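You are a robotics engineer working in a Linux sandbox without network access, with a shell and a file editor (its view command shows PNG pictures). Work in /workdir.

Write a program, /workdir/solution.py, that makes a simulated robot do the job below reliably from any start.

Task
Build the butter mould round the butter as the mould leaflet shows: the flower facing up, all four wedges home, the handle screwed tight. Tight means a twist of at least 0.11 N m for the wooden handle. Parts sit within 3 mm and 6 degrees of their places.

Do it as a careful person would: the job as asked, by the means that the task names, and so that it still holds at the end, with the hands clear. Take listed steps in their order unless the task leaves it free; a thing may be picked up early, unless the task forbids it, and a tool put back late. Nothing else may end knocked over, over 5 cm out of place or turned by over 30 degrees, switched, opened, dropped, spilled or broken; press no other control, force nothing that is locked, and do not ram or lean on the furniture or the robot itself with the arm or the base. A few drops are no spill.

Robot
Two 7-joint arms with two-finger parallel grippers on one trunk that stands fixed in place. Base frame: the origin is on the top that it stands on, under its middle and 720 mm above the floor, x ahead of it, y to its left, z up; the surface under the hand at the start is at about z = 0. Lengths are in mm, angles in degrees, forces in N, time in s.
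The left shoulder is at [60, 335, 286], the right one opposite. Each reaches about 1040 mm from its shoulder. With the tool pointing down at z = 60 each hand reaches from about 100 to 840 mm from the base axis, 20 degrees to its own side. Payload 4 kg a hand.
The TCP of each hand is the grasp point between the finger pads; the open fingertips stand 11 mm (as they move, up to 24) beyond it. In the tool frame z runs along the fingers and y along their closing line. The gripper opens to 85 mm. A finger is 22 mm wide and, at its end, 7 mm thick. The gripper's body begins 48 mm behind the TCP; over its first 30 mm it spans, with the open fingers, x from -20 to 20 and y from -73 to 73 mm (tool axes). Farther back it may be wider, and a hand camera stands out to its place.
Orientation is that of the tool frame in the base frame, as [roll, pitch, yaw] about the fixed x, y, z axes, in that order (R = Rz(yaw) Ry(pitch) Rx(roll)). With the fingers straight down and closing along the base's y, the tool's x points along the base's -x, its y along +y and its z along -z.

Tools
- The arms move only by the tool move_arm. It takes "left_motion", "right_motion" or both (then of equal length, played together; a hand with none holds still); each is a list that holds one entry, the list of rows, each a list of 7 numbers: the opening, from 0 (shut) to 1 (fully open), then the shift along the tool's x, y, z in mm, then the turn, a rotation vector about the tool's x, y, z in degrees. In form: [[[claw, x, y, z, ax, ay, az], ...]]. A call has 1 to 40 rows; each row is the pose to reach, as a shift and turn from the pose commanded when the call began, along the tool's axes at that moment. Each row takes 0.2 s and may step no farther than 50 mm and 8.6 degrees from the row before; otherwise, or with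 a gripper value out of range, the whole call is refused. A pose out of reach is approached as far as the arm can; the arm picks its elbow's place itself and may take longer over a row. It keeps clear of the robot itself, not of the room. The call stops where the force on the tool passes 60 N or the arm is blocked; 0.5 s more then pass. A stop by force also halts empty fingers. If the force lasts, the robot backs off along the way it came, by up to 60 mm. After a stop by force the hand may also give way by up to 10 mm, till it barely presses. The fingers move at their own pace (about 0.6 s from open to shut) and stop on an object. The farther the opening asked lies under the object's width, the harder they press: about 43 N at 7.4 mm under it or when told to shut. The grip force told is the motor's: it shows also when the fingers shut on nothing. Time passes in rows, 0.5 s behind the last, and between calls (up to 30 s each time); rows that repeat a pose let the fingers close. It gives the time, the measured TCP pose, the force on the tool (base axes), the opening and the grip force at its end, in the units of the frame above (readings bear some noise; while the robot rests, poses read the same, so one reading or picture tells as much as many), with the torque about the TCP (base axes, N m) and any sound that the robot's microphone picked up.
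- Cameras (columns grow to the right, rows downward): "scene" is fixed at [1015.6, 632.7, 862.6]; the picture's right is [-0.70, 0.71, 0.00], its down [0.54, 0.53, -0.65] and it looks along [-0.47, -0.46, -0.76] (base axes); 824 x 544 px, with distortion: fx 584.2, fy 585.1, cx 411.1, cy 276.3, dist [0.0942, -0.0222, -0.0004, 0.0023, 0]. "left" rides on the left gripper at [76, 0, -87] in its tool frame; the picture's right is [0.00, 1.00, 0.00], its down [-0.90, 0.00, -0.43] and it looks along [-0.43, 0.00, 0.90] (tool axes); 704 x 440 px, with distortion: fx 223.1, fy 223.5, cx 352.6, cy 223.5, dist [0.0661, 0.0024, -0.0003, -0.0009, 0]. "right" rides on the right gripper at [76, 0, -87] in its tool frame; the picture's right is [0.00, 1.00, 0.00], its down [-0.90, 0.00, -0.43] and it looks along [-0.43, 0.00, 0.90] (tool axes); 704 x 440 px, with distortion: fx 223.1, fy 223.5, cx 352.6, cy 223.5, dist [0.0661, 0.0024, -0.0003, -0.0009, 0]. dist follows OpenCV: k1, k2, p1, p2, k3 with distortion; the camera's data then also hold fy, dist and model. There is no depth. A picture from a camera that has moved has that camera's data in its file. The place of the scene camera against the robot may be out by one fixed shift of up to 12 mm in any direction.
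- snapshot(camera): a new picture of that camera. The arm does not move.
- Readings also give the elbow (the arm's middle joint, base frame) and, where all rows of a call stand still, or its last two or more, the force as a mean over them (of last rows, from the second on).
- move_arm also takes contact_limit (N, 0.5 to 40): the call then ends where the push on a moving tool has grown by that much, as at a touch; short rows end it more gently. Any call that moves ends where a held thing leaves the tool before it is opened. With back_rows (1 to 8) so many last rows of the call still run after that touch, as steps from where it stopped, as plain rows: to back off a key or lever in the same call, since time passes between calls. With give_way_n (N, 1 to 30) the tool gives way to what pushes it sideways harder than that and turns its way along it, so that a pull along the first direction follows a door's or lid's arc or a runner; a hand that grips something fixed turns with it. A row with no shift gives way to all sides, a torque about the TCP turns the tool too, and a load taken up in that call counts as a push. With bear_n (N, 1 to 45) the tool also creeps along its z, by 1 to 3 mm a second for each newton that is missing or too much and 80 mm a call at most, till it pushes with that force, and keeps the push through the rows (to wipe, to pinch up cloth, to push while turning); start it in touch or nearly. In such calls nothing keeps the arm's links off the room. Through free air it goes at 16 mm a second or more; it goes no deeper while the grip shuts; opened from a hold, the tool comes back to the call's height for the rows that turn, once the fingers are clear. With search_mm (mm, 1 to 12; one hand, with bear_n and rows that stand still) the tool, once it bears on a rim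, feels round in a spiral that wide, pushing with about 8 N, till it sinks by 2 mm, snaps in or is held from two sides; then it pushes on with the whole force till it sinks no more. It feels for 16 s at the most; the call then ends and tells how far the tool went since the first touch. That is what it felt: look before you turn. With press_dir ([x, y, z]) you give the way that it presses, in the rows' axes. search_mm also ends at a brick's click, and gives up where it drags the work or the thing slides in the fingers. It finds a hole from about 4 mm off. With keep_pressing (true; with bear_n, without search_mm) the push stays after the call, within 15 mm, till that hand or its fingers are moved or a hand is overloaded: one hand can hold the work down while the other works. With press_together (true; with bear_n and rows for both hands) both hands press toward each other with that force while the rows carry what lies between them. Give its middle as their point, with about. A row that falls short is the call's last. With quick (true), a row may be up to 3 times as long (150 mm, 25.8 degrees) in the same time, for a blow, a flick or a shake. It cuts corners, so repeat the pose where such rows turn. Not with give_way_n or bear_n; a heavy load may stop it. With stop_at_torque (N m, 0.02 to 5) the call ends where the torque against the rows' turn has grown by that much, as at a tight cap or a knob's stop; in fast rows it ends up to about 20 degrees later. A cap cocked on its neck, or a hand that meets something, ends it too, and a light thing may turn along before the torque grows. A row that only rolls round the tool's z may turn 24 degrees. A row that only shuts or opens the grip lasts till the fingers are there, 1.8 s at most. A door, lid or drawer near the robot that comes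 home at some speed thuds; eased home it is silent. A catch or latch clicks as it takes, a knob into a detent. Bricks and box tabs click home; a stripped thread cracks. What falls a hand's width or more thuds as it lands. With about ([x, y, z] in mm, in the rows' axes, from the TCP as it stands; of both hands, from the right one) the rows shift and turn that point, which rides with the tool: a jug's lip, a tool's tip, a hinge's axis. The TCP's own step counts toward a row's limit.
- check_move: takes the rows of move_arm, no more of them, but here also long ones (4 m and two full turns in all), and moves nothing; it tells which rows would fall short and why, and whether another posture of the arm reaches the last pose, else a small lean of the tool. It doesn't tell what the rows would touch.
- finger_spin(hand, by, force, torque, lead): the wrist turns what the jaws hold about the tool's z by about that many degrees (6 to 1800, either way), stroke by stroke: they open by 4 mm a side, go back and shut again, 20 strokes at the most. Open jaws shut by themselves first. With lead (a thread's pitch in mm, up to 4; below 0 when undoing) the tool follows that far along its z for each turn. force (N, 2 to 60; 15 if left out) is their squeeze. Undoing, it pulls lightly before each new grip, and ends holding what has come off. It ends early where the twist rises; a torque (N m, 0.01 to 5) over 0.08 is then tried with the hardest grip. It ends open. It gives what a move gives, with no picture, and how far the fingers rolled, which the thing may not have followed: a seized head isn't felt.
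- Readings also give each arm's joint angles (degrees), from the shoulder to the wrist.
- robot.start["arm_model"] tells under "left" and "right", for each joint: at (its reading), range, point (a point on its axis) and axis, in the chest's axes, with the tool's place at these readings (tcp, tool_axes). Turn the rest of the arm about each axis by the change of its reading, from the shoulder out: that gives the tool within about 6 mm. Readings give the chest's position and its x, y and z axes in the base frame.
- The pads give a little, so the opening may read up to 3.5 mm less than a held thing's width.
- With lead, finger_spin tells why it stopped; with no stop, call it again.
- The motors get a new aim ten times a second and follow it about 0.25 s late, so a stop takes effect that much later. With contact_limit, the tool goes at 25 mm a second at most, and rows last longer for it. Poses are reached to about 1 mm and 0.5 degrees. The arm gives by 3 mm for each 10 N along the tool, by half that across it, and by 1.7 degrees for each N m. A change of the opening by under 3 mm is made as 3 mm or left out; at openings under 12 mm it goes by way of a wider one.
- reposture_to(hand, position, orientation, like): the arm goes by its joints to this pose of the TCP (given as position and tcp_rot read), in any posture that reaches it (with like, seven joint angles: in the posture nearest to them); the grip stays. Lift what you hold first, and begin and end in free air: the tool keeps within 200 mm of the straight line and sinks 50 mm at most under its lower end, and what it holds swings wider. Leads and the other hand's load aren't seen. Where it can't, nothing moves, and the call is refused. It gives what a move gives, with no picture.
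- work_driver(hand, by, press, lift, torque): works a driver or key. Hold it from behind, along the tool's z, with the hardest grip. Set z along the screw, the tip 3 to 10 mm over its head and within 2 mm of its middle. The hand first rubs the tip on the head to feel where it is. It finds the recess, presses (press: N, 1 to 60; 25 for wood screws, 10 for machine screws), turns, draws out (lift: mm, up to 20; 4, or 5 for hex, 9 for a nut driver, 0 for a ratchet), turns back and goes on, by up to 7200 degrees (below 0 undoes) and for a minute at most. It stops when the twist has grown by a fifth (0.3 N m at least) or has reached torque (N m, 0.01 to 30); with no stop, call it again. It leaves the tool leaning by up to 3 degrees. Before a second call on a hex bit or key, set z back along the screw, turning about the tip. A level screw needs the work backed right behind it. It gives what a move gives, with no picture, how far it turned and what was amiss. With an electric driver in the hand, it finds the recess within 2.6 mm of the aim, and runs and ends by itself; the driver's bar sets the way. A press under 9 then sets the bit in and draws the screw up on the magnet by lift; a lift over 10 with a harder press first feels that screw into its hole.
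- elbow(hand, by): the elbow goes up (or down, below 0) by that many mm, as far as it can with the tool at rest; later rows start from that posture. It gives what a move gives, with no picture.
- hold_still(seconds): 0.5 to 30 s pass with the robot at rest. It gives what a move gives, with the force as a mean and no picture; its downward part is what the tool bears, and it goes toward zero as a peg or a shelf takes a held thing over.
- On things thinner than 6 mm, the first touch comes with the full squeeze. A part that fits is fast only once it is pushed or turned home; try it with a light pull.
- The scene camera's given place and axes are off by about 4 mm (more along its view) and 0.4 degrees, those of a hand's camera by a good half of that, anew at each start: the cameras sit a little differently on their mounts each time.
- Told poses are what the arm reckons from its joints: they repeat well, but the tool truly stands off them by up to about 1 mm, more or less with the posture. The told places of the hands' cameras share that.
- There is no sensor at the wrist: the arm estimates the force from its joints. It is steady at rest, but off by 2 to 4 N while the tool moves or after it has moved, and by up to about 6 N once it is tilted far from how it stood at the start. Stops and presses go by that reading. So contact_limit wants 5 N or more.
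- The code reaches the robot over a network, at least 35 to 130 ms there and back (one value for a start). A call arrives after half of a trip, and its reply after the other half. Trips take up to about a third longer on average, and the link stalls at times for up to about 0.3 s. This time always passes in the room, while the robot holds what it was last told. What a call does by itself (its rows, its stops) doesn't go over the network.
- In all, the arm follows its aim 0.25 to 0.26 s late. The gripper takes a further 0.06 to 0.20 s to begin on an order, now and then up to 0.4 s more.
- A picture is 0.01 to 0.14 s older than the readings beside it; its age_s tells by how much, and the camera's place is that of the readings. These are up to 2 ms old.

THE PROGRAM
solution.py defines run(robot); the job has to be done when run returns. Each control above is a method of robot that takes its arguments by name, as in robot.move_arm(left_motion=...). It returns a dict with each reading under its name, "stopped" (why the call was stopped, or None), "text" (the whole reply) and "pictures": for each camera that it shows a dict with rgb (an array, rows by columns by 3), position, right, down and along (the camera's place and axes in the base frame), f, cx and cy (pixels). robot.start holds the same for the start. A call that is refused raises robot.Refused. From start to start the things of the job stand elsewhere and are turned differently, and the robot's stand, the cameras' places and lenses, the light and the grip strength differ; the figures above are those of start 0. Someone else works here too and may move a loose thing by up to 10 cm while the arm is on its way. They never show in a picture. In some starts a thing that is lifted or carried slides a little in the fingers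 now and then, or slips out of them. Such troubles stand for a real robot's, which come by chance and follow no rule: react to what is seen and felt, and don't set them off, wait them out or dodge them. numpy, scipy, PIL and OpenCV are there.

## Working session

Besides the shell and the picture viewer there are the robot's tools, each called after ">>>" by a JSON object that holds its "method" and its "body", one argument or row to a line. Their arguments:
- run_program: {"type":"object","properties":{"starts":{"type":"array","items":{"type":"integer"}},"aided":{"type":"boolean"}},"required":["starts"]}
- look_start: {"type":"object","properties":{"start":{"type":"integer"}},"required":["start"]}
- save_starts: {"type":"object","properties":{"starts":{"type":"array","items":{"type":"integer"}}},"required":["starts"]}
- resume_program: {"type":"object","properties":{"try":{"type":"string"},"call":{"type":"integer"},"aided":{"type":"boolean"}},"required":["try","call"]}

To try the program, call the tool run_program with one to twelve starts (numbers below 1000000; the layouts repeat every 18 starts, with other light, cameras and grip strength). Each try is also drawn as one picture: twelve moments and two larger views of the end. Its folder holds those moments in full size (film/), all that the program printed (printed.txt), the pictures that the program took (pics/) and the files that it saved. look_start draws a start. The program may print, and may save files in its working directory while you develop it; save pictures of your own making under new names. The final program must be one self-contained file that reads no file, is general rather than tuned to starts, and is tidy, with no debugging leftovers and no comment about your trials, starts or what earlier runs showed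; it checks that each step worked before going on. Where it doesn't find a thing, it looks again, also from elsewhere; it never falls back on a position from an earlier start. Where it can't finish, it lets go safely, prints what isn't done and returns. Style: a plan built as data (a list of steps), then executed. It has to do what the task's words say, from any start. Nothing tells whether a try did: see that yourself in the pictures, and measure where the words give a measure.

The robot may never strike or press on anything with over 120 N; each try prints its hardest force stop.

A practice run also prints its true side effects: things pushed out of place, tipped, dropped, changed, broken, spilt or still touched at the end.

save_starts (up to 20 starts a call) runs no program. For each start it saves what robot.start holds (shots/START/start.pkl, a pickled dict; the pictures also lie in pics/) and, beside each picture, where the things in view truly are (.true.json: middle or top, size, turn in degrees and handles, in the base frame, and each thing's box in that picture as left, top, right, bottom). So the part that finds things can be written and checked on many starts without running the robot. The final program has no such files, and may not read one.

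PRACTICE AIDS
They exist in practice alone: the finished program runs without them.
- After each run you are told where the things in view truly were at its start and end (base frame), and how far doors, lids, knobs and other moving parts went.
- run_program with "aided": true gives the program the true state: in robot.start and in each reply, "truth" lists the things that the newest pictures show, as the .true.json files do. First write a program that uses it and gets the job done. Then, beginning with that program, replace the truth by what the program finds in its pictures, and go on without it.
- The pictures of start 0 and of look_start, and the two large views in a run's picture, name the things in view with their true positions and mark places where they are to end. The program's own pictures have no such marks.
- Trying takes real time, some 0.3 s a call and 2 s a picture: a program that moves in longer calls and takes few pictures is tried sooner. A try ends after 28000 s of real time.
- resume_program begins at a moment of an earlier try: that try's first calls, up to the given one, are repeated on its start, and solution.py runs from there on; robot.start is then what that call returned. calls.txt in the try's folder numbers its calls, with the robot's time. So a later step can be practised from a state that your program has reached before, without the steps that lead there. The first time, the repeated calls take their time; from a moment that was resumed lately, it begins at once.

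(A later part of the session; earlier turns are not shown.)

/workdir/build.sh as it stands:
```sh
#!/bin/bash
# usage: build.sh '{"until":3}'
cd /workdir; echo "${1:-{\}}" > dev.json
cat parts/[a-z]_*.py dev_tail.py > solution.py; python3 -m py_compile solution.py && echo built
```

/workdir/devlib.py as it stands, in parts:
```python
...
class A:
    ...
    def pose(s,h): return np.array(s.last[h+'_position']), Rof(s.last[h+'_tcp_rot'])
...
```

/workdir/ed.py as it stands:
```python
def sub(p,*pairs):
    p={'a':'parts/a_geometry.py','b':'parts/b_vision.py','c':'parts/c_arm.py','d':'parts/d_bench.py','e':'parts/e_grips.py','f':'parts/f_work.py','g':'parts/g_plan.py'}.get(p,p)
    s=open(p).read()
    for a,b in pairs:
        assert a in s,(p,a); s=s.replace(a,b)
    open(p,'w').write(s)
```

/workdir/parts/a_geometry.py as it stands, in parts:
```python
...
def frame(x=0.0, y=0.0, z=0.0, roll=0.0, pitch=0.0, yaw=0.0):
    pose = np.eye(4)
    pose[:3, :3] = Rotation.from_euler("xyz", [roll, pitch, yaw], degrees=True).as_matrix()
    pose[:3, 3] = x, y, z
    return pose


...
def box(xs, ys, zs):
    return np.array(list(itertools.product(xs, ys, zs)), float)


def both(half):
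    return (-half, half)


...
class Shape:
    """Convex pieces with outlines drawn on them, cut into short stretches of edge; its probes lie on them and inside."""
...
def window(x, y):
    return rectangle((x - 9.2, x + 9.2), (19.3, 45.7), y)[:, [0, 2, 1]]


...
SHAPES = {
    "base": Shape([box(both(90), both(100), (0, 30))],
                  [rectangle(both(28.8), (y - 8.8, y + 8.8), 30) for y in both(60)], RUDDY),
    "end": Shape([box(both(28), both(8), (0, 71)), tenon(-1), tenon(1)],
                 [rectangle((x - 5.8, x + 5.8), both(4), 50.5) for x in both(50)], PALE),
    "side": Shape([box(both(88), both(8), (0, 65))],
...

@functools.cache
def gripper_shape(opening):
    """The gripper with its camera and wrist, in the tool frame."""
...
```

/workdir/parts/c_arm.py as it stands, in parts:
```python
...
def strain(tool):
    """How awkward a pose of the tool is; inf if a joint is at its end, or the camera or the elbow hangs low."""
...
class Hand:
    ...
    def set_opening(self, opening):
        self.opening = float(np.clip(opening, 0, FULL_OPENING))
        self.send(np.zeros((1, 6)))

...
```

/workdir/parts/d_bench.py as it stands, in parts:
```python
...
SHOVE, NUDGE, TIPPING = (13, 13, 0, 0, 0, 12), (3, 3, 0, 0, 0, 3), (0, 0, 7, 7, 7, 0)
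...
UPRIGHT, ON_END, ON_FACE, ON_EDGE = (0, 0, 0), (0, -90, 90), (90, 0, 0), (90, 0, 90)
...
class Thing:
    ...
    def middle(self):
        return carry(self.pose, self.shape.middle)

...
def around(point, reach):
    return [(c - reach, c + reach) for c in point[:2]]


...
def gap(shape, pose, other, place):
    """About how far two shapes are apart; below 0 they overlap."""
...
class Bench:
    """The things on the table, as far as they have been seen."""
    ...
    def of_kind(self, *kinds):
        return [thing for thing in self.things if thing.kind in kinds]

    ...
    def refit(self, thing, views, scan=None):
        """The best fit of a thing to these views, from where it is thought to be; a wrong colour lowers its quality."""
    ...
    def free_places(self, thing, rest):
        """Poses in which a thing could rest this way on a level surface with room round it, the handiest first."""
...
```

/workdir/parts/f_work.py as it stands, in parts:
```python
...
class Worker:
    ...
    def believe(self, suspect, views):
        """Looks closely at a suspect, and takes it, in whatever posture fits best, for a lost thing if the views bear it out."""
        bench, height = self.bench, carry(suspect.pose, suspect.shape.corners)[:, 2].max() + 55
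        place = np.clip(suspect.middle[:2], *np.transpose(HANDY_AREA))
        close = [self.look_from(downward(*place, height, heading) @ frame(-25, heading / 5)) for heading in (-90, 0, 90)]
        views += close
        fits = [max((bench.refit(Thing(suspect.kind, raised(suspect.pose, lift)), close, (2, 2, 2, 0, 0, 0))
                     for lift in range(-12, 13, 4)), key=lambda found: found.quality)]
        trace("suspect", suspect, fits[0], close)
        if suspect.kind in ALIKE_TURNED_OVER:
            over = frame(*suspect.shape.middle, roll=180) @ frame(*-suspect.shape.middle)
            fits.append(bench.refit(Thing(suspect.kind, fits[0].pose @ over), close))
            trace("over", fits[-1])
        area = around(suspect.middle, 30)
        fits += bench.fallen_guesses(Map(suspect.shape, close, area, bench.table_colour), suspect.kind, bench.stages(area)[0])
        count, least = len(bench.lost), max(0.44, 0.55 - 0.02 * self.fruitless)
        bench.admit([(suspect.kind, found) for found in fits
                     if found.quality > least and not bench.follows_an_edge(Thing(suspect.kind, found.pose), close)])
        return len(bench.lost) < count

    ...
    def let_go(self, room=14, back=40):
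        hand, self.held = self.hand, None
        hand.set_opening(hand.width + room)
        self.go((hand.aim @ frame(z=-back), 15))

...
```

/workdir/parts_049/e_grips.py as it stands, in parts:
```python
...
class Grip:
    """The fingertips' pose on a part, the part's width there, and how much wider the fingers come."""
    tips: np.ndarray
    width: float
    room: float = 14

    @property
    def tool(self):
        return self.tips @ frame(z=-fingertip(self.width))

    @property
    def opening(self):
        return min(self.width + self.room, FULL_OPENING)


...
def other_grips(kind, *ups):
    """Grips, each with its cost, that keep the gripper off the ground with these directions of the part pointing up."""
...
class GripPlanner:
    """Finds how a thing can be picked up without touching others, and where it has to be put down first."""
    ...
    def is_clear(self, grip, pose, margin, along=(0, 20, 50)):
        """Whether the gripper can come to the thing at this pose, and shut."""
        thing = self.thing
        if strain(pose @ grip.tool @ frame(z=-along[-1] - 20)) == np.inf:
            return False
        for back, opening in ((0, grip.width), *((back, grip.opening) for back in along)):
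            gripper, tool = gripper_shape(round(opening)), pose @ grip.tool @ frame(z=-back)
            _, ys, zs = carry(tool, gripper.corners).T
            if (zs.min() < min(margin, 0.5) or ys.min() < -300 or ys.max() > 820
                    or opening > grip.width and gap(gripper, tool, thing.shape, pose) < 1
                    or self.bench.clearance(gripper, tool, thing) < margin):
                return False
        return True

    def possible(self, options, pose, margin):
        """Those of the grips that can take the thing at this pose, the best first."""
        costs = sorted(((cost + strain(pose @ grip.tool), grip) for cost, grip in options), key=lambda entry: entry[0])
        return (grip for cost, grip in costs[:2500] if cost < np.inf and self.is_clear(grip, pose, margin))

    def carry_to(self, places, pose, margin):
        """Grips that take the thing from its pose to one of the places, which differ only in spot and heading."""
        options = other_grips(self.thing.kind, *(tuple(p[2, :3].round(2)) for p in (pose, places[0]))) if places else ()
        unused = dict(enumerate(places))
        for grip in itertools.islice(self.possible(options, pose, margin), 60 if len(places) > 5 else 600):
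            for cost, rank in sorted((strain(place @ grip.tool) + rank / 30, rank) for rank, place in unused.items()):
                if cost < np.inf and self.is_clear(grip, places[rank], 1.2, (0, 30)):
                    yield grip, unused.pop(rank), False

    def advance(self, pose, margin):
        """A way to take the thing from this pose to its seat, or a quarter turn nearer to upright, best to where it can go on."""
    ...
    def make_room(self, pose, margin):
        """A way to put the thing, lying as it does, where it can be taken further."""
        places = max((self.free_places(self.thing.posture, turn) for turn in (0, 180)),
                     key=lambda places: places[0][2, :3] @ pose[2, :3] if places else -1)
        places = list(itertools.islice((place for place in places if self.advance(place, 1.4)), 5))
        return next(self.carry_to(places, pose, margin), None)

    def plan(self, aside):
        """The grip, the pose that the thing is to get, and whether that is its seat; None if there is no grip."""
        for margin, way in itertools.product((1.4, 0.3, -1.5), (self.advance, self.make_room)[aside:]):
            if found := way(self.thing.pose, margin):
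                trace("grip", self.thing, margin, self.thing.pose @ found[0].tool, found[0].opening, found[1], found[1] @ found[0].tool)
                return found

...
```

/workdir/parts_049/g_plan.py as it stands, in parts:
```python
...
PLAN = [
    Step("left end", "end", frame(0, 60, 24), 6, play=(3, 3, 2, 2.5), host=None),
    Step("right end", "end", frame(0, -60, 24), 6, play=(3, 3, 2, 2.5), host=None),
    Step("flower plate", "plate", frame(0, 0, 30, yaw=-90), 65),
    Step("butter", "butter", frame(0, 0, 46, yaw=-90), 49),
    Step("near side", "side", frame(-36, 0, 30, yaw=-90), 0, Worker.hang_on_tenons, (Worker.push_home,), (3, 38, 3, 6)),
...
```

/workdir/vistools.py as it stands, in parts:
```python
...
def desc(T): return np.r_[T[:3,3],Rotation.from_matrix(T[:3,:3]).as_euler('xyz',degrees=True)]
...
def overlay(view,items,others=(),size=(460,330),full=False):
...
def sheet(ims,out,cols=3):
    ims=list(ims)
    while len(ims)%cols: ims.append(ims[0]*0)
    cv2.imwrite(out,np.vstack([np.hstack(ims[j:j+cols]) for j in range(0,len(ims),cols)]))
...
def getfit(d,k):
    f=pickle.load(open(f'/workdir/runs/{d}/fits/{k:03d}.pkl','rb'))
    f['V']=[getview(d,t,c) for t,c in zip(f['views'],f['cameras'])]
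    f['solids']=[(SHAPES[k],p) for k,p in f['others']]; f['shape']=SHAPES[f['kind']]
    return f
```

```bash
cd /workdir && awk '/^#1(5[5-9]|[6-9][0-9])|^#[23][0-9][0-9]/{f=1} f' runs/054_start220/log.txt | grep -v " look$" | grep -E -v "^#[0-9]+ t=\S+ (elbo|move [0-9]+  p=)" | sed -E 's/ j7=.*j=\[[^]]*\]//; s/ +/ /g; s/stopped in row ([0-9]+) \(left hand\): the force on the tool changed.*/TOUCH@\1/' | cut -c1-260 | head -70
```

```text
 inspect: side[549.64 -54.82 10.36 0.07 0.08 -88.43] terr=0.4 q=0.81 l=86 n=276 [549.69 -54.61 10.56 0.11 0.04 -88.47] fit#39
#158 t=299.6 move 12 {'contact_limit': 8} p=[548.9 -54.9 69.7] r=[180.0 0.1 -88.2] F=[0.8 -0.6 1.5] w=41.6 g=0.0 
 SETBACK the side has slipped (resume at call 164) cpu 55
 suspect: side[345.18 195.95 32.66 100.59 -2.27 90.74] terr=0.7 q=0.50 l=55 n=469 [346.43 195.38 39.5 107.9 -3.06 90.67] fit#40
 hunted#176 21s, lost: ['side']
 review: base[499.88 200.21 0.11 0.01 0.04 -0.02] terr=0.3 q=0.81 l=86 n=445 [500.18 200.33 0.11 0.01 0.04 0.06] 
 review: end[500.15 260.31 24.16 0. 0.03 0.24] terr=0.5 q=0.77 l=76 n=275 [499.84 260.03 24.6 -0.03 0.09 -0.02] 
 review: butter[500.71 201.29 46.16 -0.04 0.01 -90.24] terr=1.3 q=0.53 l=56 n=196 [500.57 200.34 45.87 -0.03 -0.11 -90.57] 
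 review: leaflet[258.97 222.83 0. 0. -0. 6.09] terr=21.0 q=0.34 l=36 n=156 [259.52 220.74 0. 0. -0. 5.98] 
 review: end[499.75 140.13 24.36 -0.05 0.03 -0.02] terr=0.8 q=0.84 l=82 n=296 [499.52 140.28 24.65 -0.04 -0.05 0.01] 
 suspect: side[402.09 197.15 6.51 50.27 0.07 -88.31] terr=0.5 q=0.83 l=81 n=654 [402.11 197.23 6.55 50.3 0.06 -88.29] fit#41
 found: side[402.11 197.23 6.55 50.3 0.06 -88.29] terr=0.6 q=0.83 l=81 n=654 [402.11 197.23 6.55 50.3 0.06 -88.29] 
 hunted#182 129s, lost: []
=== step 4 near side (resume at call 190) cpu 207
 drag: side[402.11 197.23 6.55 50.3 0.06 -88.29] terr=0.6 [371.68 208. 70.91 180. -15. 45. ] [ 0. 40. 0.] 
#192 t=446.6 move 19 {'contact_limit': 6} p=[372.1 208.0 68.0] r=[-179.8 -15.1 44.8] F=[-0.9 2.5 4.8] w=0.0 g=17.2 
#193 t=449.9 move 13 {'contact_limit': 14} p=[371.4 247.3 66.9] r=[-179.9 -15.1 44.8] F=[0.1 -0.2 -1.0] w=0.0 g=17.2 
 hunted#202 12s, lost: ['side']
 review: base[500.18 200.33 0.11 0.01 0.04 0.06] terr=0.4 q=0.75 l=61 n=573 [499.97 200.12 0.11 0.01 0.04 0.06] 
 review: end[499.94 260.1 24.16 0. 0.03 0.25] terr=0.4 q=0.83 l=77 n=349 [499.83 259.98 24.19 -0.02 0.05 0.19] 
 review: butter[500.5 201.08 46.16 -0.04 0.01 -90.24] terr=1.2 q=0.66 l=72 n=145 [500.33 200.29 45.16 -0.02 -0. -90.62] 
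 review: leaflet[259.52 220.74 0. 0. -0. 5.98] terr=25.4 q=0.40 l=35 n=187 [256.88 221.49 0. 0. -0. 5.6 ] 
 review: end[499.54 139.92 24.36 -0.05 0.03 -0.02] terr=0.5 q=0.81 l=82 n=339 [499.25 140.11 24.29 -0.03 0.13 0.03] 
 suspect: side[348.05 195.33 42.86 123.83 0.15 92.2 ] terr=0.4 q=0.85 l=87 n=647 [348.24 195.38 43.3 123.89 -0.03 92.17] fit#42
 found: side[348.24 195.38 43.3 123.89 -0.03 92.17] terr=0.5 q=0.85 l=87 n=647 [348.24 195.38 43.3 123.89 -0.03 92.17] 
 hunted#202 140s, lost: []
 drag: side[348.24 195.38 43.3 123.89 -0.03 92.17] terr=0.5 [369.77 207.95 66.66 180. -15. 45. ] [ 0. 40. 0.] 
#211 t=543.4 move 18 {'contact_limit': 6} p=[369.9 207.9 64.1] r=[-179.8 -15.0 44.8] F=[0.3 2.4 1.0] w=0.0 g=17.0 TOUCH@18
#213 t=548.4 move 13 {'contact_limit': 14} p=[369.8 248.6 61.7] r=[-179.8 -14.9 44.8] F=[0.8 -1.2 0.1] w=0.0 g=17.4 
 hunted#222 14s, lost: ['side']
 review: base[499.97 200.12 0.11 0.01 0.04 0.06] terr=0.2 q=0.75 l=73 n=650 [500.25 200.24 0.11 0.01 0.04 0.04] 
 review: end[500.24 260.23 24.16 0. 0.03 0.23] terr=0.5 q=0.82 l=76 n=359 [499.8 260.09 24.55 0.03 0.12 0.14] 
 review: butter[500.78 201.2 46.16 -0.04 0.01 -90.26] terr=1.2 q=0.64 l=76 n=143 [500.06 199.47 45.85 -0.02 0.05 -90.27] 
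 review: leaflet[256.88 221.49 0. 0. -0. 5.6 ] terr=26.8 q=0.35 l=39 n=188 [254.92 225.72 0. 0. -0. 5.57] 
 review: end[499.8 140.04 24.36 -0.05 0.03 -0.04] terr=0.2 q=0.80 l=80 n=336 [499.57 140.2 24.36 -0.07 0.12 0.01] 
 suspect: side[402.17 197.74 7.38 62.45 -0.05 -87.31] terr=0.8 q=0.88 l=88 n=623 [402.24 197.86 7.38 62.51 0.02 -87.33] fit#43
 found: side[402.24 197.86 7.38 62.51 0.02 -87.33] terr=0.8 q=0.88 l=88 n=623 [402.24 197.86 7.38 62.51 0.02 -87.33] 
 hunted#222 130s, lost: []
 drag: side[402.24 197.86 7.38 62.51 0.02 -87.33] terr=0.8 [ 374.56 200.69 57.75 -180. 15. -105. ] [ 0. 40. 0.] 
#232 t=646.4 move 18 {'contact_limit': 6} p=[374.9 200.7 58.3] r=[179.7 15.0 -104.9] F=[-0.5 0.8 -0.9] w=0.0 g=16.1 TOUCH@15
#234 t=651.5 move 13 {'contact_limit': 14} p=[373.8 240.3 55.1] r=[179.7 15.0 -104.9] F=[-0.1 -1.0 -0.6] w=0.0 g=15.9 
 suspect: side[342.08 195.1 31.93 111.91 0.09 93.16] terr=0.9 q=0.85 l=78 n=497 [342.16 195.19 31.75 111.85 0. 93.14] fit#44
 found: side[342.16 195.19 31.75 111.85 0. 93.14] terr=0.7 q=0.85 l=78 n=497 [342.16 195.19 31.75 111.85 0. 93.14] 
 hunted#244 20s, lost: []
 review: base[500.25 200.24 0.11 0.01 0.04 0.04] terr=0.4 q=0.83 l=82 n=414 [500.34 200.36 0.11 0.01 0.04 0.15] 
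 review: end[500.21 260.34 24.16 0. 0.03 0.34] terr=0.5 q=0.76 l=77 n=274 [499.79 259.89 24.75 0.03 0.02 0.24] 
 review: butter[500.86 201.32 46.16 -0.04 0.01 -90.15] terr=1.3 q=0.64 l=33 n=191 [500.08 200.13 46.38 -0. -0.13 -90.63] 
 review: leaflet[254.92 225.72 0. 0. -0. 5.57] terr=29.1 q=0.62 l=63 n=82 [248.57 218.68 0. 0. -0. 3.92] 
 review: end[500.01 140.16 24.36 -0.05 0.03 0.08] terr=0.2 q=0.82 l=82 n=261 [499.62 140.15 24.74 -0.17 0.06 -0.17] 
 review: side[342.16 195.19 31.75 111.85 0. 93.14] terr=0.7 q=0.83 l=76 n=661 [342.22 195.16 31.88 112.03 0.04 93.17] 
 drag: side[342.22 195.16 31.88 112.03 0.04 93.17] terr=0.8 [369.24 199.88 54.68 180. 15. -45. ] [ 0. 40. 0.] 
#252 t=734.8 move 19 {'contact_limit': 6} p=[369.7 199.8 54.4] r=[179.8 14.8 -45.2] F=[-0.8 2.4 -1.0] w=0.0 g=17.4 TOUCH@16
#254 t=740.0 move 13 {'contact_limit': 14} p=[369.0 239.8 51.7] r=[-179.9 15.1 -45.0] F=[-0.1 -1.6 -0.2] w=0.0 g=16.6 
 suspect: side[340.41 195.26 25.9 106.01 0.11 93.42] terr=0.4 q=0.87 l=83 n=511 [340.38 195.28 26.01 106.05 -0.11 93.39] fit#45
 found: side[340.38 195.28 26.01 106.05 -0.11 93.39] terr=0.5 q=0.87 l=83 n=511 [340.38 195.28 26.01 106.05 -0.11 93.39] 
 hunted#263 23s, lost: []
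 review: base[500.34 200.36 0.11 0.01 0.04 0.15] terr=0.5 q=0.85 l=86 n=409 [500.34 200.56 0.11 0.01 0.04 0.16] 
 review: end[500.2 260.55 24.16 0. 0.03 0.34] terr=0.7 q=0.72 l=70 n=267 [499.84 260.04 24.83 0.03 0.1 0.17] 
 review: butter[500.86 201.52 46.16 -0.04 0.01 -90.15] terr=1.5 q=0.52 l=36 n=186 [499.93 201.22 46.68 -0.02 -0.12 -90.67] 
 review: leaflet[248.57 218.68 0. 0. -0. 3.92] terr=25.8 q=0.66 l=67 n=81 [245.15 218.65 0. 0. -0. 3.42] 
 review: end[500.01 140.36 24.36 -0.05 0.03 0.08] terr=0.4 q=0.82 l=79 n=263 [499.76 140.42 24.95 -0.06 -0.09 -0.06] 
 review: side[340.38 195.28 26.01 106.05 -0.11 93.39] terr=0.5 q=0.87 l=87 n=727 [340.38 195.31 26.01 105.99 -0.01 93.42] 
 drag: side[340.38 195.31 26.01 105.99 -0.01 93.42] terr=0.5 [367.82 199.34 51.73 180. 15. -30. ] [ 0. 40. 0.] 
#272 t=824.5 move 19 {'contact_limit': 6} p=[367.7 199.5 51.0] r=[179.9 15.0 -30.0] F=[0.0 1.9 0.2] w=0.0 g=16.1 TOUCH@17
#274 t=829.5 move 12 {'contact_limit': 14} p=[368.1 239.1 48.2] r=[179.9 15.0 -30.0] F=[2.0 0.4 -0.6] w=0.0 g=16.1 
 suspect: side[338.26 232.53 18.89 100.05 0.45 93.03] terr=37.2 q=0.51 l=47 n=506 [338.34 232.74 19.52 100.38 0.12 93.15] fit#46
 hunted#283 22s, lost: ['side']
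 review: base[500.34 200.56 0.11 0.01 0.04 0.16] terr=0.7 q=0.81 l=80 n=444 [500.37 200.46 0.11 0.01 0.04 0.11] 
 review: end[500.28 260.44 24.16 0. 0.03 0.3 ] terr=0.6 q=0.78 l=66 n=337 [499.92 260.2 24.49 0.07 0.08 0.32] 
 review: butter[500.9 201.42 46.16 -0.04 0.01 -90.19] terr=1.4 q=0.65 l=60 n=136 [500.55 199.42 46.28 -0.03 -0.02 -89.42] 
```

```bash
cd /workdir && grep -E "SETBACK|drag:|found: side|=== step|TOUCH|stopped" runs/054_start221/log.txt | sed -E 's/ j7=.*j=\[[^]]*\]//; s/ +/ /g; s/stopped in row ([0-9]+) \(left hand\): the force on the tool changed.*/TOUCH@\1/' | cut -c1-200 | tail -42; ls runs/054_start221/*.pkl runs/054_start220/*.pkl | tr '\n' ' '; cat vis.py
```

```text
 found: side[534. -70.71 9.15 -0.06 0.07 -81.73] terr=2.2 q=0.73 l=76 n=520 [534. -70.71 9.15 -0.06 0.07 -81.73] 
#38 t=96.2 move 25 p=[475.4 -61.7 151.3] r=[179.9 0.0 -77.7] F=[-1.3 -1.3 -0.4] w=0.0 g=35.1 stopped in row 6 (left hand): the held thing left the tool; the commanded pose is now the measured one
 SETBACK the end has slipped (resume at call 39) cpu 38
=== step 0 left end (resume at call 58) cpu 52
=== step 1 right end (resume at call 77) cpu 53
#90 t=196.6 move 15 {'contact_limit': 6} p=[499.8 139.6 87.9] r=[-179.8 0.4 0.3] F=[-0.8 -1.4 2.5] w=16.0 g=43.5 TOUCH@15
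=== step 2 flower plate (resume at call 95) cpu 55
=== step 3 butter (resume at call 114) cpu 57
=== step 4 near side (resume at call 138) cpu 59
#147 t=285.4 move 26 p=[533.6 -69.5 140.5] r=[180.0 -0.1 -81.6] F=[0.0 -1.6 0.8] w=0.0 g=24.9 stopped in row 4 (left hand): the held thing left the tool; the commanded pose is now the measured one
 SETBACK the side has slipped (resume at call 148) cpu 59
 found: side[533.81 -69.49 10.38 -0.07 -0.04 -81.42] terr=0.5 q=0.72 l=70 n=611 [533.81 -69.49 10.38 -0.07 -0.04 -81.42] 
=== step 4 near side (resume at call 167) cpu 78
#181 t=360.1 move 7 {'contact_limit': 5} p=[420.5 199.6 90.2] r=[179.8 -0.1 -89.9] F=[-0.6 -1.0 0.6] w=16.0 g=44.4 TOUCH@6
=== step 5 far side (resume at call 197) cpu 80
 SETBACK the side has slipped (resume at call 209) cpu 81
 found: side[599.63 -34.36 17.56 90.04 -0. -81.56] terr=0.7 q=0.68 l=75 n=502 [599.63 -34.36 17.56 90.04 -0. -81.56] 
=== step 5 far side (resume at call 228) cpu 97
#245 t=487.4 move 18 {'contact_limit': 6} p=[481.0 472.3 97.5] r=[179.8 -53.9 -73.3] F=[3.1 -0.8 0.0] w=65.2 g=42.8 TOUCH@16
#260 t=525.8 move 18 {'contact_limit': 6} p=[449.9 459.4 146.8] r=[-179.8 2.1 17.2] F=[-0.2 -1.1 -0.2] w=16.0 g=43.6 TOUCH@16
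 SETBACK the side has slipped (resume at call 276) cpu 117
 found: side[585.45 111.76 43.1 116.36 4.71 56.2 ] terr=1.2 q=0.77 l=84 n=470 [585.45 111.76 43.1 116.36 4.71 56.2 ] 
=== step 5 far side (resume at call 295) cpu 136
 drag: side[585.42 111.79 43.11 116.32 4.7 56.17] terr=1.2 [624.7 92.43 58.56 180. -15. -30. ] [80. 0. 0.] 
#297 t=649.8 move 19 {'contact_limit': 6} p=[625.3 92.3 58.7] r=[179.9 -14.8 -30.2] F=[0.9 -1.0 2.9] w=0.0 g=35.6 TOUCH@18
 found: side[585.58 111.52 42.65 115.95 4.7 56.28] terr=1.0 q=0.84 l=88 n=572 [585.58 111.52 42.65 115.95 4.7 56.28] 
 drag: side[585.6 111.5 42.55 115.95 4.74 56.29] terr=1.0 [625.01 92.15 58.24 180. -15. -30. ] [80. 0. 0.] 
 found: side[585.81 111.53 42.27 115.56 4.82 56.38] terr=0.9 q=0.82 l=87 n=648 [585.81 111.53 42.27 115.56 4.82 56.38] 
 drag: side[585.82 111.5 42.23 115.55 4.82 56.39] terr=0.9 [625.34 92.13 58.17 180. -15. -30. ] [80. 0. 0.] 
#335 t=809.9 move 18 {'contact_limit': 6} p=[625.9 91.9 58.3] r=[-179.7 -14.7 -30.0] F=[0.1 -1.8 2.1] w=0.0 g=35.4 TOUCH@17
 found: side[ 633.61 77.03 14.24 64.58 -4.76 -123.54] terr=0.9 q=0.79 l=86 n=649 [ 633.61 77.03 14.24 64.58 -4.76 -123.54] 
 drag: side[ 633.62 76.99 14.26 64.6 -4.75 -123.54] terr=0.9 [625.54 92.01 58.08 180. -15. -30. ] [80. 0. 0.] 
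#354 t=889.5 move 19 {'contact_limit': 6} p=[626.0 91.5 58.4] r=[-179.9 -15.0 -30.2] F=[0.7 -2.8 0.9] w=0.0 g=35.3 TOUCH@16
 found: side[ 633.67 77.03 14.36 64.63 -4.76 -123.43] terr=0.8 q=0.83 l=86 n=647 [ 633.67 77.03 14.36 64.63 -4.76 -123.43] 
 drag: side[ 633.68 76.99 14.35 64.64 -4.73 -123.43] terr=0.8 [625.55 91.97 58.15 180. -15. -30. ] [80. 0. 0.] 
#374 t=970.5 move 18 {'contact_limit': 6} p=[626.7 91.9 58.1] r=[179.7 -14.9 -30.1] F=[-0.2 -1.9 1.5] w=0.0 g=33.7 TOUCH@16
 SETBACK the side is not where it was (resume at call 386) cpu 582
=== step 5 far side (resume at call 399) cpu 753
 found: side[ 633.8 77.19 14.54 64.56 -4.66 -123.34] terr=0.6 q=0.82 l=83 n=644 [ 633.8 77.19 14.54 64.56 -4.66 -123.34] 
 drag: side[ 633.8 77.19 14.54 64.56 -4.66 -123.34] terr=0.6 [625.65 92.1 58.38 180. -15. -30. ] [80. 0. 0.] 
#440 t=1233.5 move 19 {'contact_limit': 6} p=[626.7 91.6 58.1] r=[179.8 -14.9 -30.1] F=[1.0 -1.7 1.2] w=0.0 g=35.0 TOUCH@18
 found: side[ 633.8 77.07 14.51 64.52 -4.76 -123.28] terr=0.6 q=0.77 l=82 n=632 [ 633.8 77.07 14.51 64.52 -4.76 -123.28] 
runs/054_start220/state116.pkl runs/054_start220/state152.pkl runs/054_start220/state164.pkl runs/054_start220/state190.pkl runs/054_start220/state313.pkl runs/054_start220/state333.pkl runs/054_start220/state47.pkl runs/054_start220/state59.pkl runs/054_start220/state78.pkl runs/054_start220/state97.pkl runs/054_start221/state114.pkl runs/054_start221/state138.pkl runs/054_start221/state148.pkl runs/054_start221/state167.pkl runs/054_start221/state197.pkl runs/054_start221/state209.pkl runs/054_start221/state228.pkl runs/054_start221/state276.pkl runs/054_start221/state295.pkl runs/054_start221/state386.pkl runs/054_start221/state39.pkl runs/054_start221/state399.pkl runs/054_start221/state58.pkl runs/054_start221/state77.pkl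 runs/054_start221/state95.pkl import pickle,time,sys,os
exec(''.join(open(f'/workdir/parts/{n}').read() for n in sorted(os.listdir('/workdir/parts')) if n.endswith('.py')))
exec(open('/workdir/vistools.py').read())
def trace(*a): pass
```

```bash
cd /workdir && grep -E "suspect: side" runs/054_start221/log.txt | grep -o "fit#[0-9]*" | tr '\n' ' '; cat > t50.py <<'E'
from vis import *
ims=[]
for d,n in (('054_start221',int(sys.argv[1])),('054_start220',42)):
    f=getfit(d,n); ims+=[overlay(v,[(f['shape'],f['pose'])],f['solids'],(460,300),True) for v in f['V']]
sheet(ims,'v/h.png',3)
E
n=$(grep -E "suspect: side" runs/054_start221/log.txt | grep -o "fit#[0-9]*" | sed -n 4p | tr -d 'fit#'); python3 t50.py $n
```

```text
fit#40 fit#56 fit#62 fit#63 fit#64 fit#65 fit#66 fit#67 fit#68 
```

View /workdir/v/h.png

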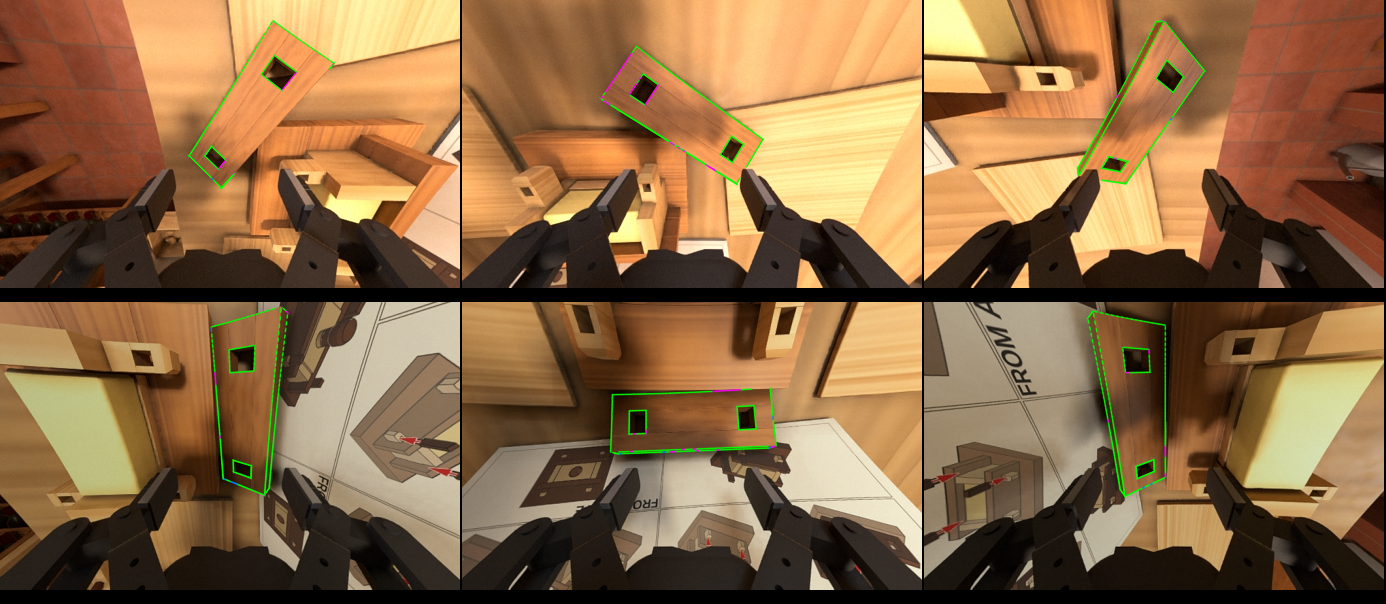

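```bash
cd /workdir && cat > t51.py <<'E'
from vis import *
def load(d,n):
    s=pickle.load(open(f'runs/{d}/state{n}.pkl','rb')); b=Bench()
    un=lambda t: Thing(**dict(t,seated=None if t['seated'] is None else PLAN[t['seated']]))
    b.things=[un(t) for t in s['things']]; b.lost=[un(t) for t in s['lost']]; b.table_colour=s['colour']
    return b
if __name__=='__main__':
  for d,n in (('054_start221',295),('054_start220',190)):
    b=load(d,n); th=[t for t in b.of_kind('side') if not t.seated and abs(t.pose[2,2])<0.9][0]
    print(d,desc(th.pose),th.posture,th.middle.round(1))
    P=GripPlanner(b,th,frame(536,200,30,yaw=-90))
    for post in (ON_END,ON_EDGE,UPRIGHT):
      for turn in (0,180):
        places=P.free_places(post,turn)
        if not places: print(post,turn,'no places'); continue
        t0=time.time()
        opts=other_grips('side',*(tuple(p[2,:3].round(2)) for p in (th.pose,places[0])))
        fin=[(c+strain(th.pose@g.tool),g) for c,g in opts]; fin=[e for e in fin if e[0]<np.inf]
        ok=[len(list(itertools.islice(P.possible(opts,th.pose,m),50))) for m in (1.4,-1.5)]
        print(post,turn,len(places),len(opts),len(fin),ok,round(time.time()-t0))
E
python3 t51.py
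```

```text
054_start221 [585.42 111.79  43.11 116.32   4.7   56.17] (90, 0, 90) [609.   94.6  28.7]
(0, -90, 90) 0 120 154 0 [0, 0] 0
(0, -90, 90) 180 120 664 0 [0, 0] 0
(90, 0, 90) 0 28 3342 0 [0, 0] 1
(90, 0, 90) 180 28 0 0 [0, 0] 0
(0, 0, 0) 0 98 0 0 [0, 0] 0
(0, 0, 0) 180 98 0 0 [0, 0] 0
054_start220 [402.11 197.23   6.55  50.3    0.06 -88.29] (90, 0, 90) [377.1 196.5  27.3]
(0, -90, 90) 0 120 226 220 [0, 0] 1
(0, -90, 90) 180 120 226 226 [0, 0] 3
(90, 0, 90) 0 8 2672 2666 [0, 0] 27
(90, 0, 90) 180 8 0 0 [0, 0] 0
(0, 0, 0) 0 68 3484 168 [0, 0] 2
(0, 0, 0) 180 68 3484 168 [0, 0] 2
```

```bash
cd /workdir && cp -r parts parts_pre_window && cat > e1.py <<'E'
from ed import sub
sub('e',
('''    """The fingertips' pose on a part, the part's width there, and how much wider the fingers come."""
    tips: np.ndarray
    width: float
    room: float = 14
''','''    """The fingertips' pose on a part, the part's width there, and how much wider the fingers come."""
    tips: np.ndarray
    width: float
    room: float = 14
    in_window: bool = False
'''),
('''@functools.cache
def other_grips(''','''def window_grips(depth=10):
    """Grips of a side, each with its cost, by the bar at its end: one fingertip dips this deep into the middle of a window."""
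    for lean, way, end, face, flip in itertools.product((1, 10, 32, 44), (0, 180), (0, 180), (90, -90), (0, 180)):
        cos, tan = np.cos(np.radians(lean)), np.tan(np.radians(lean))
        corner = frame((depth * tan - min(22 * cos, depth / tan)) / 2, 0, depth - 8, pitch=lean)
        bar = frame(yaw=end) @ frame(78.6, 0, 32.5, roll=face) @ frame(yaw=90 + way)
        yield lean / 20, Grip(bar @ corner @ frame(11, yaw=flip), 18.8, 5, True)


@functools.cache
def other_grips('''),
('''                    or opening > grip.width and gap(gripper, tool, thing.shape, pose) < 1
''','''                    or opening > grip.width and not grip.in_window and gap(gripper, tool, thing.shape, pose) < 1
'''),
('''    def carry_to(self, places, pose, margin):
        """Grips that take the thing from its pose to one of the places, which differ only in spot and heading."""
        options = other_grips(self.thing.kind, *(tuple(p[2, :3].round(2)) for p in (pose, places[0]))) if places else ()
        unused = dict(enumerate(places))
''','''    def carry_to(self, places, pose, margin, options=()):
        """Grips that take the thing from its pose to one of the places, which differ only in spot and heading."""
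        if places and not options:
            options = other_grips(self.thing.kind, *(tuple(p[2, :3].round(2)) for p in (pose, places[0])))
        unused = dict(enumerate(places))
'''),
('''        return next(self.carry_to(places, pose, margin), None)
''','''        by_window = self.carry_to(places, pose, margin, window_grips()) if self.thing.kind == "side" else ()
        return next(itertools.chain(self.carry_to(places, pose, margin), by_window), None)
'''))
sub('f',
('''        area = around(suspect.middle, 30)
''','''        if suspect.kind == "side":      # its long edges fit as well when it is shifted along them
            fits += [bench.refit(Thing("side", fits[0].pose @ frame(shift)), close, NUDGE) for shift in range(-48, 49, 6)]
        area = around(suspect.middle, 30)
'''))
E
python3 e1.py; cat ed.py; cat > t52.py <<'E'
from t51 import *
pierced=Shape([box(both(88),both(8),(0,19.3)),box(both(88),both(8),(45.7,65)),box(both(50.8),both(8),(0,65)),box((69.2,88),both(8),(0,65)),box((-88,-69.2),both(8),(0,65))],spacing=1.0)
G=list(window_grips()); print(len(G))
for c,g in G[::16]+G[5::16]:
    print(round(c*20), desc(g.tips), round(gap(gripper_shape(24),g.tool,pierced,np.eye(4)),2), round(gap(gripper_shape(24),g.tool,SHAPES['side'],np.eye(4)),2))
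for d,n in (('054_start221',295),('054_start220',190),('054_start220',333)):
    b=load(d,n); th=[t for t in b.of_kind('side') if not t.seated and abs(t.pose[2,2])<0.9]
    if not th: continue
    th=th[0]; t0=time.time()
    print(d,desc(th.pose),th.posture,th.middle.round(1))
    r=GripPlanner(b,th,frame(536,200,30,yaw=-90)).plan(False)
    print(time.time()-t0, r and (r[0].in_window,desc(th.pose@r[0].tool),desc(r[1]),desc(r[1]@r[0].tool)))
E
python3 t52.py
```

```text
def sub(p,*pairs):
    p={'a':'parts/a_geometry.py','b':'parts/b_vision.py','c':'parts/c_arm.py','d':'parts/d_bench.py','e':'parts/e_grips.py','f':'parts/f_work.py','g':'parts/g_plan.py'}.get(p,p)
    s=open(p).read()
    for a,b in pairs:
        assert a in s,(p,a); s=s.replace(a,b)
    open(p,'w').write(s)
64
1 [ 78.6   -1.81  32.59   0.   -89.    90.  ] 2.09 -6.65
10 [ 78.6   -0.09  33.38   0.   -80.    90.  ] 1.34 -7.83
32 [ 78.6    3.83  36.95   0.   -58.    90.  ] 1.36 -7.83
44 [ 78.6    5.64  40.06   0.   -46.    90.  ] 1.98 -7.26
1 [-78.6    1.81  32.59  -0.    89.    90.  ] 2.09 -6.65
10 [-78.6    0.09  33.38  -0.    80.    90.  ] 1.34 -7.83
32 [-78.6   -3.83  36.95  -0.    58.    90.  ] 1.36 -7.83
44 [-78.6   -5.64  40.06  -0.    46.    90.  ] 1.98 -7.26
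054_start221 [585.42 111.79  43.11 116.32   4.7   56.17] (90, 0, 90) [609.   94.6  28.7]
24.98252820968628 (True, array([572.71,  26.85,  58.03, 175.1 ,  16.27, -35.2 ]), array([495.48, -43.67,  18.  ,  90.  ,  -0.  ,  48.99]), array([ 465.9 , -122.11,   41.91,  180.  ,  -10.  ,  -41.01]))
054_start220 [402.11 197.23   6.55  50.3    0.06 -88.29] (90, 0, 90) [377.1 196.5  27.3]
79.63697171211243 None
054_start220 [339.54 214.     8.21  89.9   -0.15  93.21] (90, 0, 90) [372.  215.8   8.3]
23.252818822860718 (True, array([ 376.7 ,  137.31,   30.62, -179.85,    0.9 ,    3.22]), array([628.13, 221.37,   8.  ,  90.  ,   0.  ,  78.69]), array([644.92, 137.86,  30.56, 180.  ,   1.  , -11.31]))
```

```bash
cd /workdir && cat > t53.py <<'E'
from t51 import *
b=load('054_start220',190); th=[t for t in b.of_kind('side') if not t.seated and abs(t.pose[2,2])<0.9][0]
P=GripPlanner(b,th,frame(536,200,30,yaw=-90))
for t in b.things: print(t.kind,desc(t.pose))
for c,g in window_grips():
    tool=th.pose@g.tool
    if strain(tool)<np.inf:
        cl={t.kind+str(i):round(min(gap(gripper_shape(24),tool@frame(z=-k),t.shape,t.pose) for k in (0,20,50)),1) for i,t in enumerate(b.things) if t is not th}
        print(round(c*20),desc(tool).round(0),P.is_clear(g,th.pose,1.4),{k:v for k,v in cl.items() if v<5})
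for turn in (0,180):
    pl=P.free_places(th.posture,turn); print(len(pl),[desc(p).round(0).tolist() for p in pl[:8]])
E
python3 t53.py
```

```text
base [500.18 200.33   0.11   0.01   0.04   0.06]
plate [499.88 200.9   30.08  -0.04   0.   -89.71]
side [609.51 -53.1   10.16   0.08  -0.01 -88.53]
lid [521.28 542.76  10.77   0.01  -0.01  -0.05]
end [500.15 260.31  24.16   0.     0.03   0.24]
butter [500.71 201.29  46.16  -0.04   0.01 -90.24]
leaflet [259.52 220.74   0.     0.    -0.     5.98]
wedge [617.8  526.82  12.17  -0.02   0.     3.22]
handle [ 547.49  608.46   14.04    0.     84.28 -177.51]
wedge [617.77 434.83  12.08  -0.03  -0.01  -4.04]
wedge [617.88 388.63  11.72   0.01  -0.02  -1.83]
wedge [617.65 480.71  12.11  -0.    -0.     1.31]
board [525.69 -56.7   -0.    -0.     0.   -88.43]
rack [513.29 458.44  -0.     0.    -0.     0.02]
end [499.75 140.13  24.36  -0.05   0.03  -0.02]
side [402.11 197.23   6.55  50.3    0.06 -88.29]
1 [ 394.  118.   44. -180.   41.    2.] False {'butter5': np.float64(3.0), 'end14': np.float64(-13.9)}
1 [ 389.  275.   45. -180.   39.    2.] False {'end4': np.float64(-13.8), 'butter5': np.float64(1.8)}
1 [ 394.  118.   45. -180.   39.    2.] False {'butter5': np.float64(3.4), 'end14': np.float64(-13.9)}
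1 [ 389.  275.   45. -180.   41.    2.] False {'end4': np.float64(-14.1), 'butter5': np.float64(1.6)}
10 [ 387.  275.   48. -180.   30.    2.] False {'end4': np.float64(-10.6), 'butter5': np.float64(2.6)}
10 [ 392.  118.   48. -180.   30.    2.] False {'butter5': np.float64(3.5), 'end14': np.float64(-11.2)}
32 [ 384.  275.   52. -180.    8.    2.] True {}
32 [ 389.  118.   51. -180.    8.    2.] True {}
32 [ 389.  118.   51.  180.   -8. -178.] True {}
44 [ 382.  275.   51. -180.   -4.    2.] True {}
44 [ 387.  118.   51. -180.   -4.    2.] True {}
44 [ 387.  118.   51.  180.    4. -178.] False {'leaflet6': np.float64(-0.8)}
8 [[404.0, 648.0, 8.0, 90.0, 0.0, -134.0], [356.0, 692.0, 8.0, 90.0, 0.0, 46.0], [632.0, 654.0, 8.0, 90.0, 0.0, 119.0], [688.0, 686.0, 8.0, 90.0, 0.0, -61.0], [628.0, 221.0, 8.0, 90.0, 0.0, 79.0], [692.0, 209.0, 8.0, 90.0, 0.0, -101.0], [629.0, 188.0, 8.0, 90.0, 0.0, 76.0], [691.0, 172.0, 8.0, 90.0, 0.0, -104.0]]
8 [[404.0, 648.0, 8.0, -90.0, 0.0, 46.0], [356.0, 692.0, 8.0, -90.0, 0.0, -134.0], [632.0, 654.0, 8.0, -90.0, 0.0, -61.0], [688.0, 686.0, 8.0, -90.0, -0.0, 119.0], [628.0, 221.0, 8.0, -90.0, 0.0, -101.0], [692.0, 209.0, 8.0, -90.0, 0.0, 79.0], [629.0, 188.0, 8.0, -90.0, -0.0, -104.0], [691.0, 172.0, 8.0, -90.0, 0.0, 76.0]]
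```

```bash
cd /workdir && cat > e2.py <<'E'
from ed import sub
sub('e',
('''    def carry_to(self, places, pose, margin, options=()):
''','''    def carry_to(self, places, pose, margin, options):
'''),
('''    def advance(self, pose, margin):
''','''    def advance(self, pose, margin, options=()):
'''),
('''self.carry_to(self.free_places(posture, turn), pose, margin), 4):''','''self.carry_to(self.free_places(posture, turn), pose, margin, options), 4):'''),
('''    def make_room(self, pose, margin):
''','''    def make_room(self, pose, margin, options):
'''),
('''        by_window = self.carry_to(places, pose, margin, window_grips()) if self.thing.kind == "side" else ()
        return next(itertools.chain(self.carry_to(places, pose, margin), by_window), None)
''','''        return next(self.carry_to(places, pose, margin, options), None)
'''),
('''        for margin, way in itertools.product((1.4, 0.3, -1.5), (self.advance, self.make_room)[aside:]):
            if found := way(self.thing.pose, margin):
''','''        resorts = [(), list(window_grips())] if self.thing.kind == "side" else [()]
        for margin, options, way in itertools.product((1.4, 0.3, -1.5), resorts, (self.advance, self.make_room)[aside:]):
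            if found := way(self.thing.pose, margin, options):
'''),
('''        """Grips that take the thing from its pose to one of the places, which differ only in spot and heading."""
''','''        """Grips (of the options, if any are given) that take the thing from its pose to one of these like places."""
'''))
sub('f',
('''        self.held = self.grip = self.taken_from = None      # grip is the held thing's pose in the tool's frame
''','''        self.held = self.grip = self.taken_from = None      # grip is the held thing's pose in the tool's frame
        self.room = 14                                      # how far the fingers open to leave it
'''),
('''        self.held = thing
        self.grip = inv(tool @''','''        self.held, self.room = thing, grip.room if grip.in_window else 14
        self.grip = inv(tool @'''),
('''    def let_go(self, room=14, back=40):
        hand, self.held = self.hand, None
        hand.set_opening(hand.width + room)
''','''    def let_go(self, room=None, back=40):
        hand, self.held = self.hand, None
        hand.set_opening(hand.width + (self.room if room is None else room))
'''))
E
python3 e2.py; python3 t52.py | tail -6
```

```text
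054_start221 [585.42 111.79  43.11 116.32   4.7   56.17] (90, 0, 90) [609.   94.6  28.7]
33.233872413635254 (True, array([572.71,  26.85,  58.03, 175.1 ,  16.27, -35.2 ]), array([495.48, -43.67,  18.  ,  90.  ,  -0.  ,  48.99]), array([ 465.9 , -122.11,   41.91,  180.  ,  -10.  ,  -41.01]))
054_start220 [402.11 197.23   6.55  50.3    0.06 -88.29] (90, 0, 90) [377.1 196.5  27.3]
91.74879050254822 (True, array([ 387.05,  118.09,   51.04,  179.94,    4.3 , -178.29]), array([ 380.  ,  670.  ,    0.  ,    0.  ,    0.  , -133.69]), array([342.47, 597.16,  41.87, 180.  , -46.  , 136.31]))
054_start220 [339.54 214.     8.21  89.9   -0.15  93.21] (90, 0, 90) [372.  215.8   8.3]
31.17937445640564 (True, array([ 376.7 ,  137.31,   30.62, -179.85,    0.9 ,    3.22]), array([628.13, 221.37,   8.  ,  90.  ,   0.  ,  78.69]), array([644.92, 137.86,  30.56, 180.  ,   1.  , -11.31]))
```

```bash
cd /workdir && ./build.sh '{"resume":"/workdir/runs/054_start220/state190.pkl","until":5,"patience":6,"draws":3}'
```

```text
built
```

>>> {"method": "resume_program", "body": {
  "try": "054_start220",
  "call": 190,
  "aided": true
}}

```text
start 220: the program ran to its end; ended at 513 s after 34 calls; force stops 0; side effects: mould side is still touched; picture: runs/055_start220/film.png
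truly, at the start (base frame, mm): mould end middle [490.0, -57.0, 46.0], turned -178.0 degrees; mould side middle [610.0, -53.0, 43.0], turned 92.0 degrees; mould end middle [430.0, -58.0, 46.0], turned -178.0 degrees; mould side middle [550.0, -55.0, 43.0], turned 92.0 degrees; locking wedge middle [618.0, 389.0, 47.0], turned 90.0 degrees; locking wedge middle [618.0, 435.0, 47.0], turned 90.0 degrees; locking wedge middle [618.0, 481.0, 47.0], turned 90.0 degrees; locking wedge middle [618.0, 527.0, 47.0], turned 90.0 degrees; flower plate middle [415.0, 536.0, 18.0], turned 89.0 degrees; cold butter block middle [521.0, 458.0, 29.0], turned 180.0 degrees; mould lid middle [521.0, 543.0, 32.0], turned 180.0 degrees; wooden handle middle [522.0, 607.0, 17.0], turned -79.0 degrees; butter board middle [513.0, 458.0, 21.0], turned 90.0 degrees; mould base middle [500.0, 200.0, 15.0], turned 90.0 degrees; mould wall board middle [525.0, -56.0, 5.0], turned 92.0 degrees; mould leaflet middle [263.0, 223.0, 133.0], turned 96.0 degrees
truly, at the end (base frame, mm): mould end middle [500.0, 260.0, 60.0], turned -90.0 degrees; mould side middle [610.0, -53.0, 43.0], turned 92.0 degrees; mould end middle [499.0, 140.0, 60.0], turned -90.0 degrees; mould side middle [427.0, 598.0, 140.0], turned -146.0 degrees; locking wedge middle [618.0, 389.0, 47.0], turned 90.0 degrees; locking wedge middle [618.0, 435.0, 47.0], turned 90.0 degrees; locking wedge middle [618.0, 481.0, 47.0], turned 90.0 degrees; locking wedge middle [618.0, 527.0, 47.0], turned 90.0 degrees; flower plate middle [500.0, 201.0, 38.0], turned -90.0 degrees; cold butter block middle [501.0, 200.0, 65.0], turned 90.0 degrees; mould lid middle [521.0, 543.0, 32.0], turned 180.0 degrees; wooden handle middle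 [522.0, 607.0, 17.0], turned -79.0 degrees; butter board middle [513.0, 458.0, 21.0], turned 90.0 degrees; bottled plums jar middle [564.0, 920.0, 283.0], turned -12.0 degrees; bottled pears jar middle [443.0, 930.0, -37.0], turned 8.0 degrees; bottled pears jar middle [569.0, 926.0, -37.0], turned 20.0 degrees
Setback: the arm was stopped in row 7 (left hand): the arm was blocked (forearm on something outside); the commanded pose is now the measured one.
Setback: the arm was stopped in row 3 (left hand): the arm was blocked (forearm on something outside); the commanded pose is now the measured one.
Setback: the arm was stopped in row 3 (left hand): the arm was blocked (forearm on something outside); the commanded pose is now the measured one.
Setback: the arm was stopped in row 3 (left hand): the arm was blocked (forearm on something outside); the commanded pose is now the measured one.
Setback: the arm was stopped in row 3 (left hand): the arm was blocked (forearm on something outside); the commanded pose is now the measured one.
cpu 98 calls 224
```

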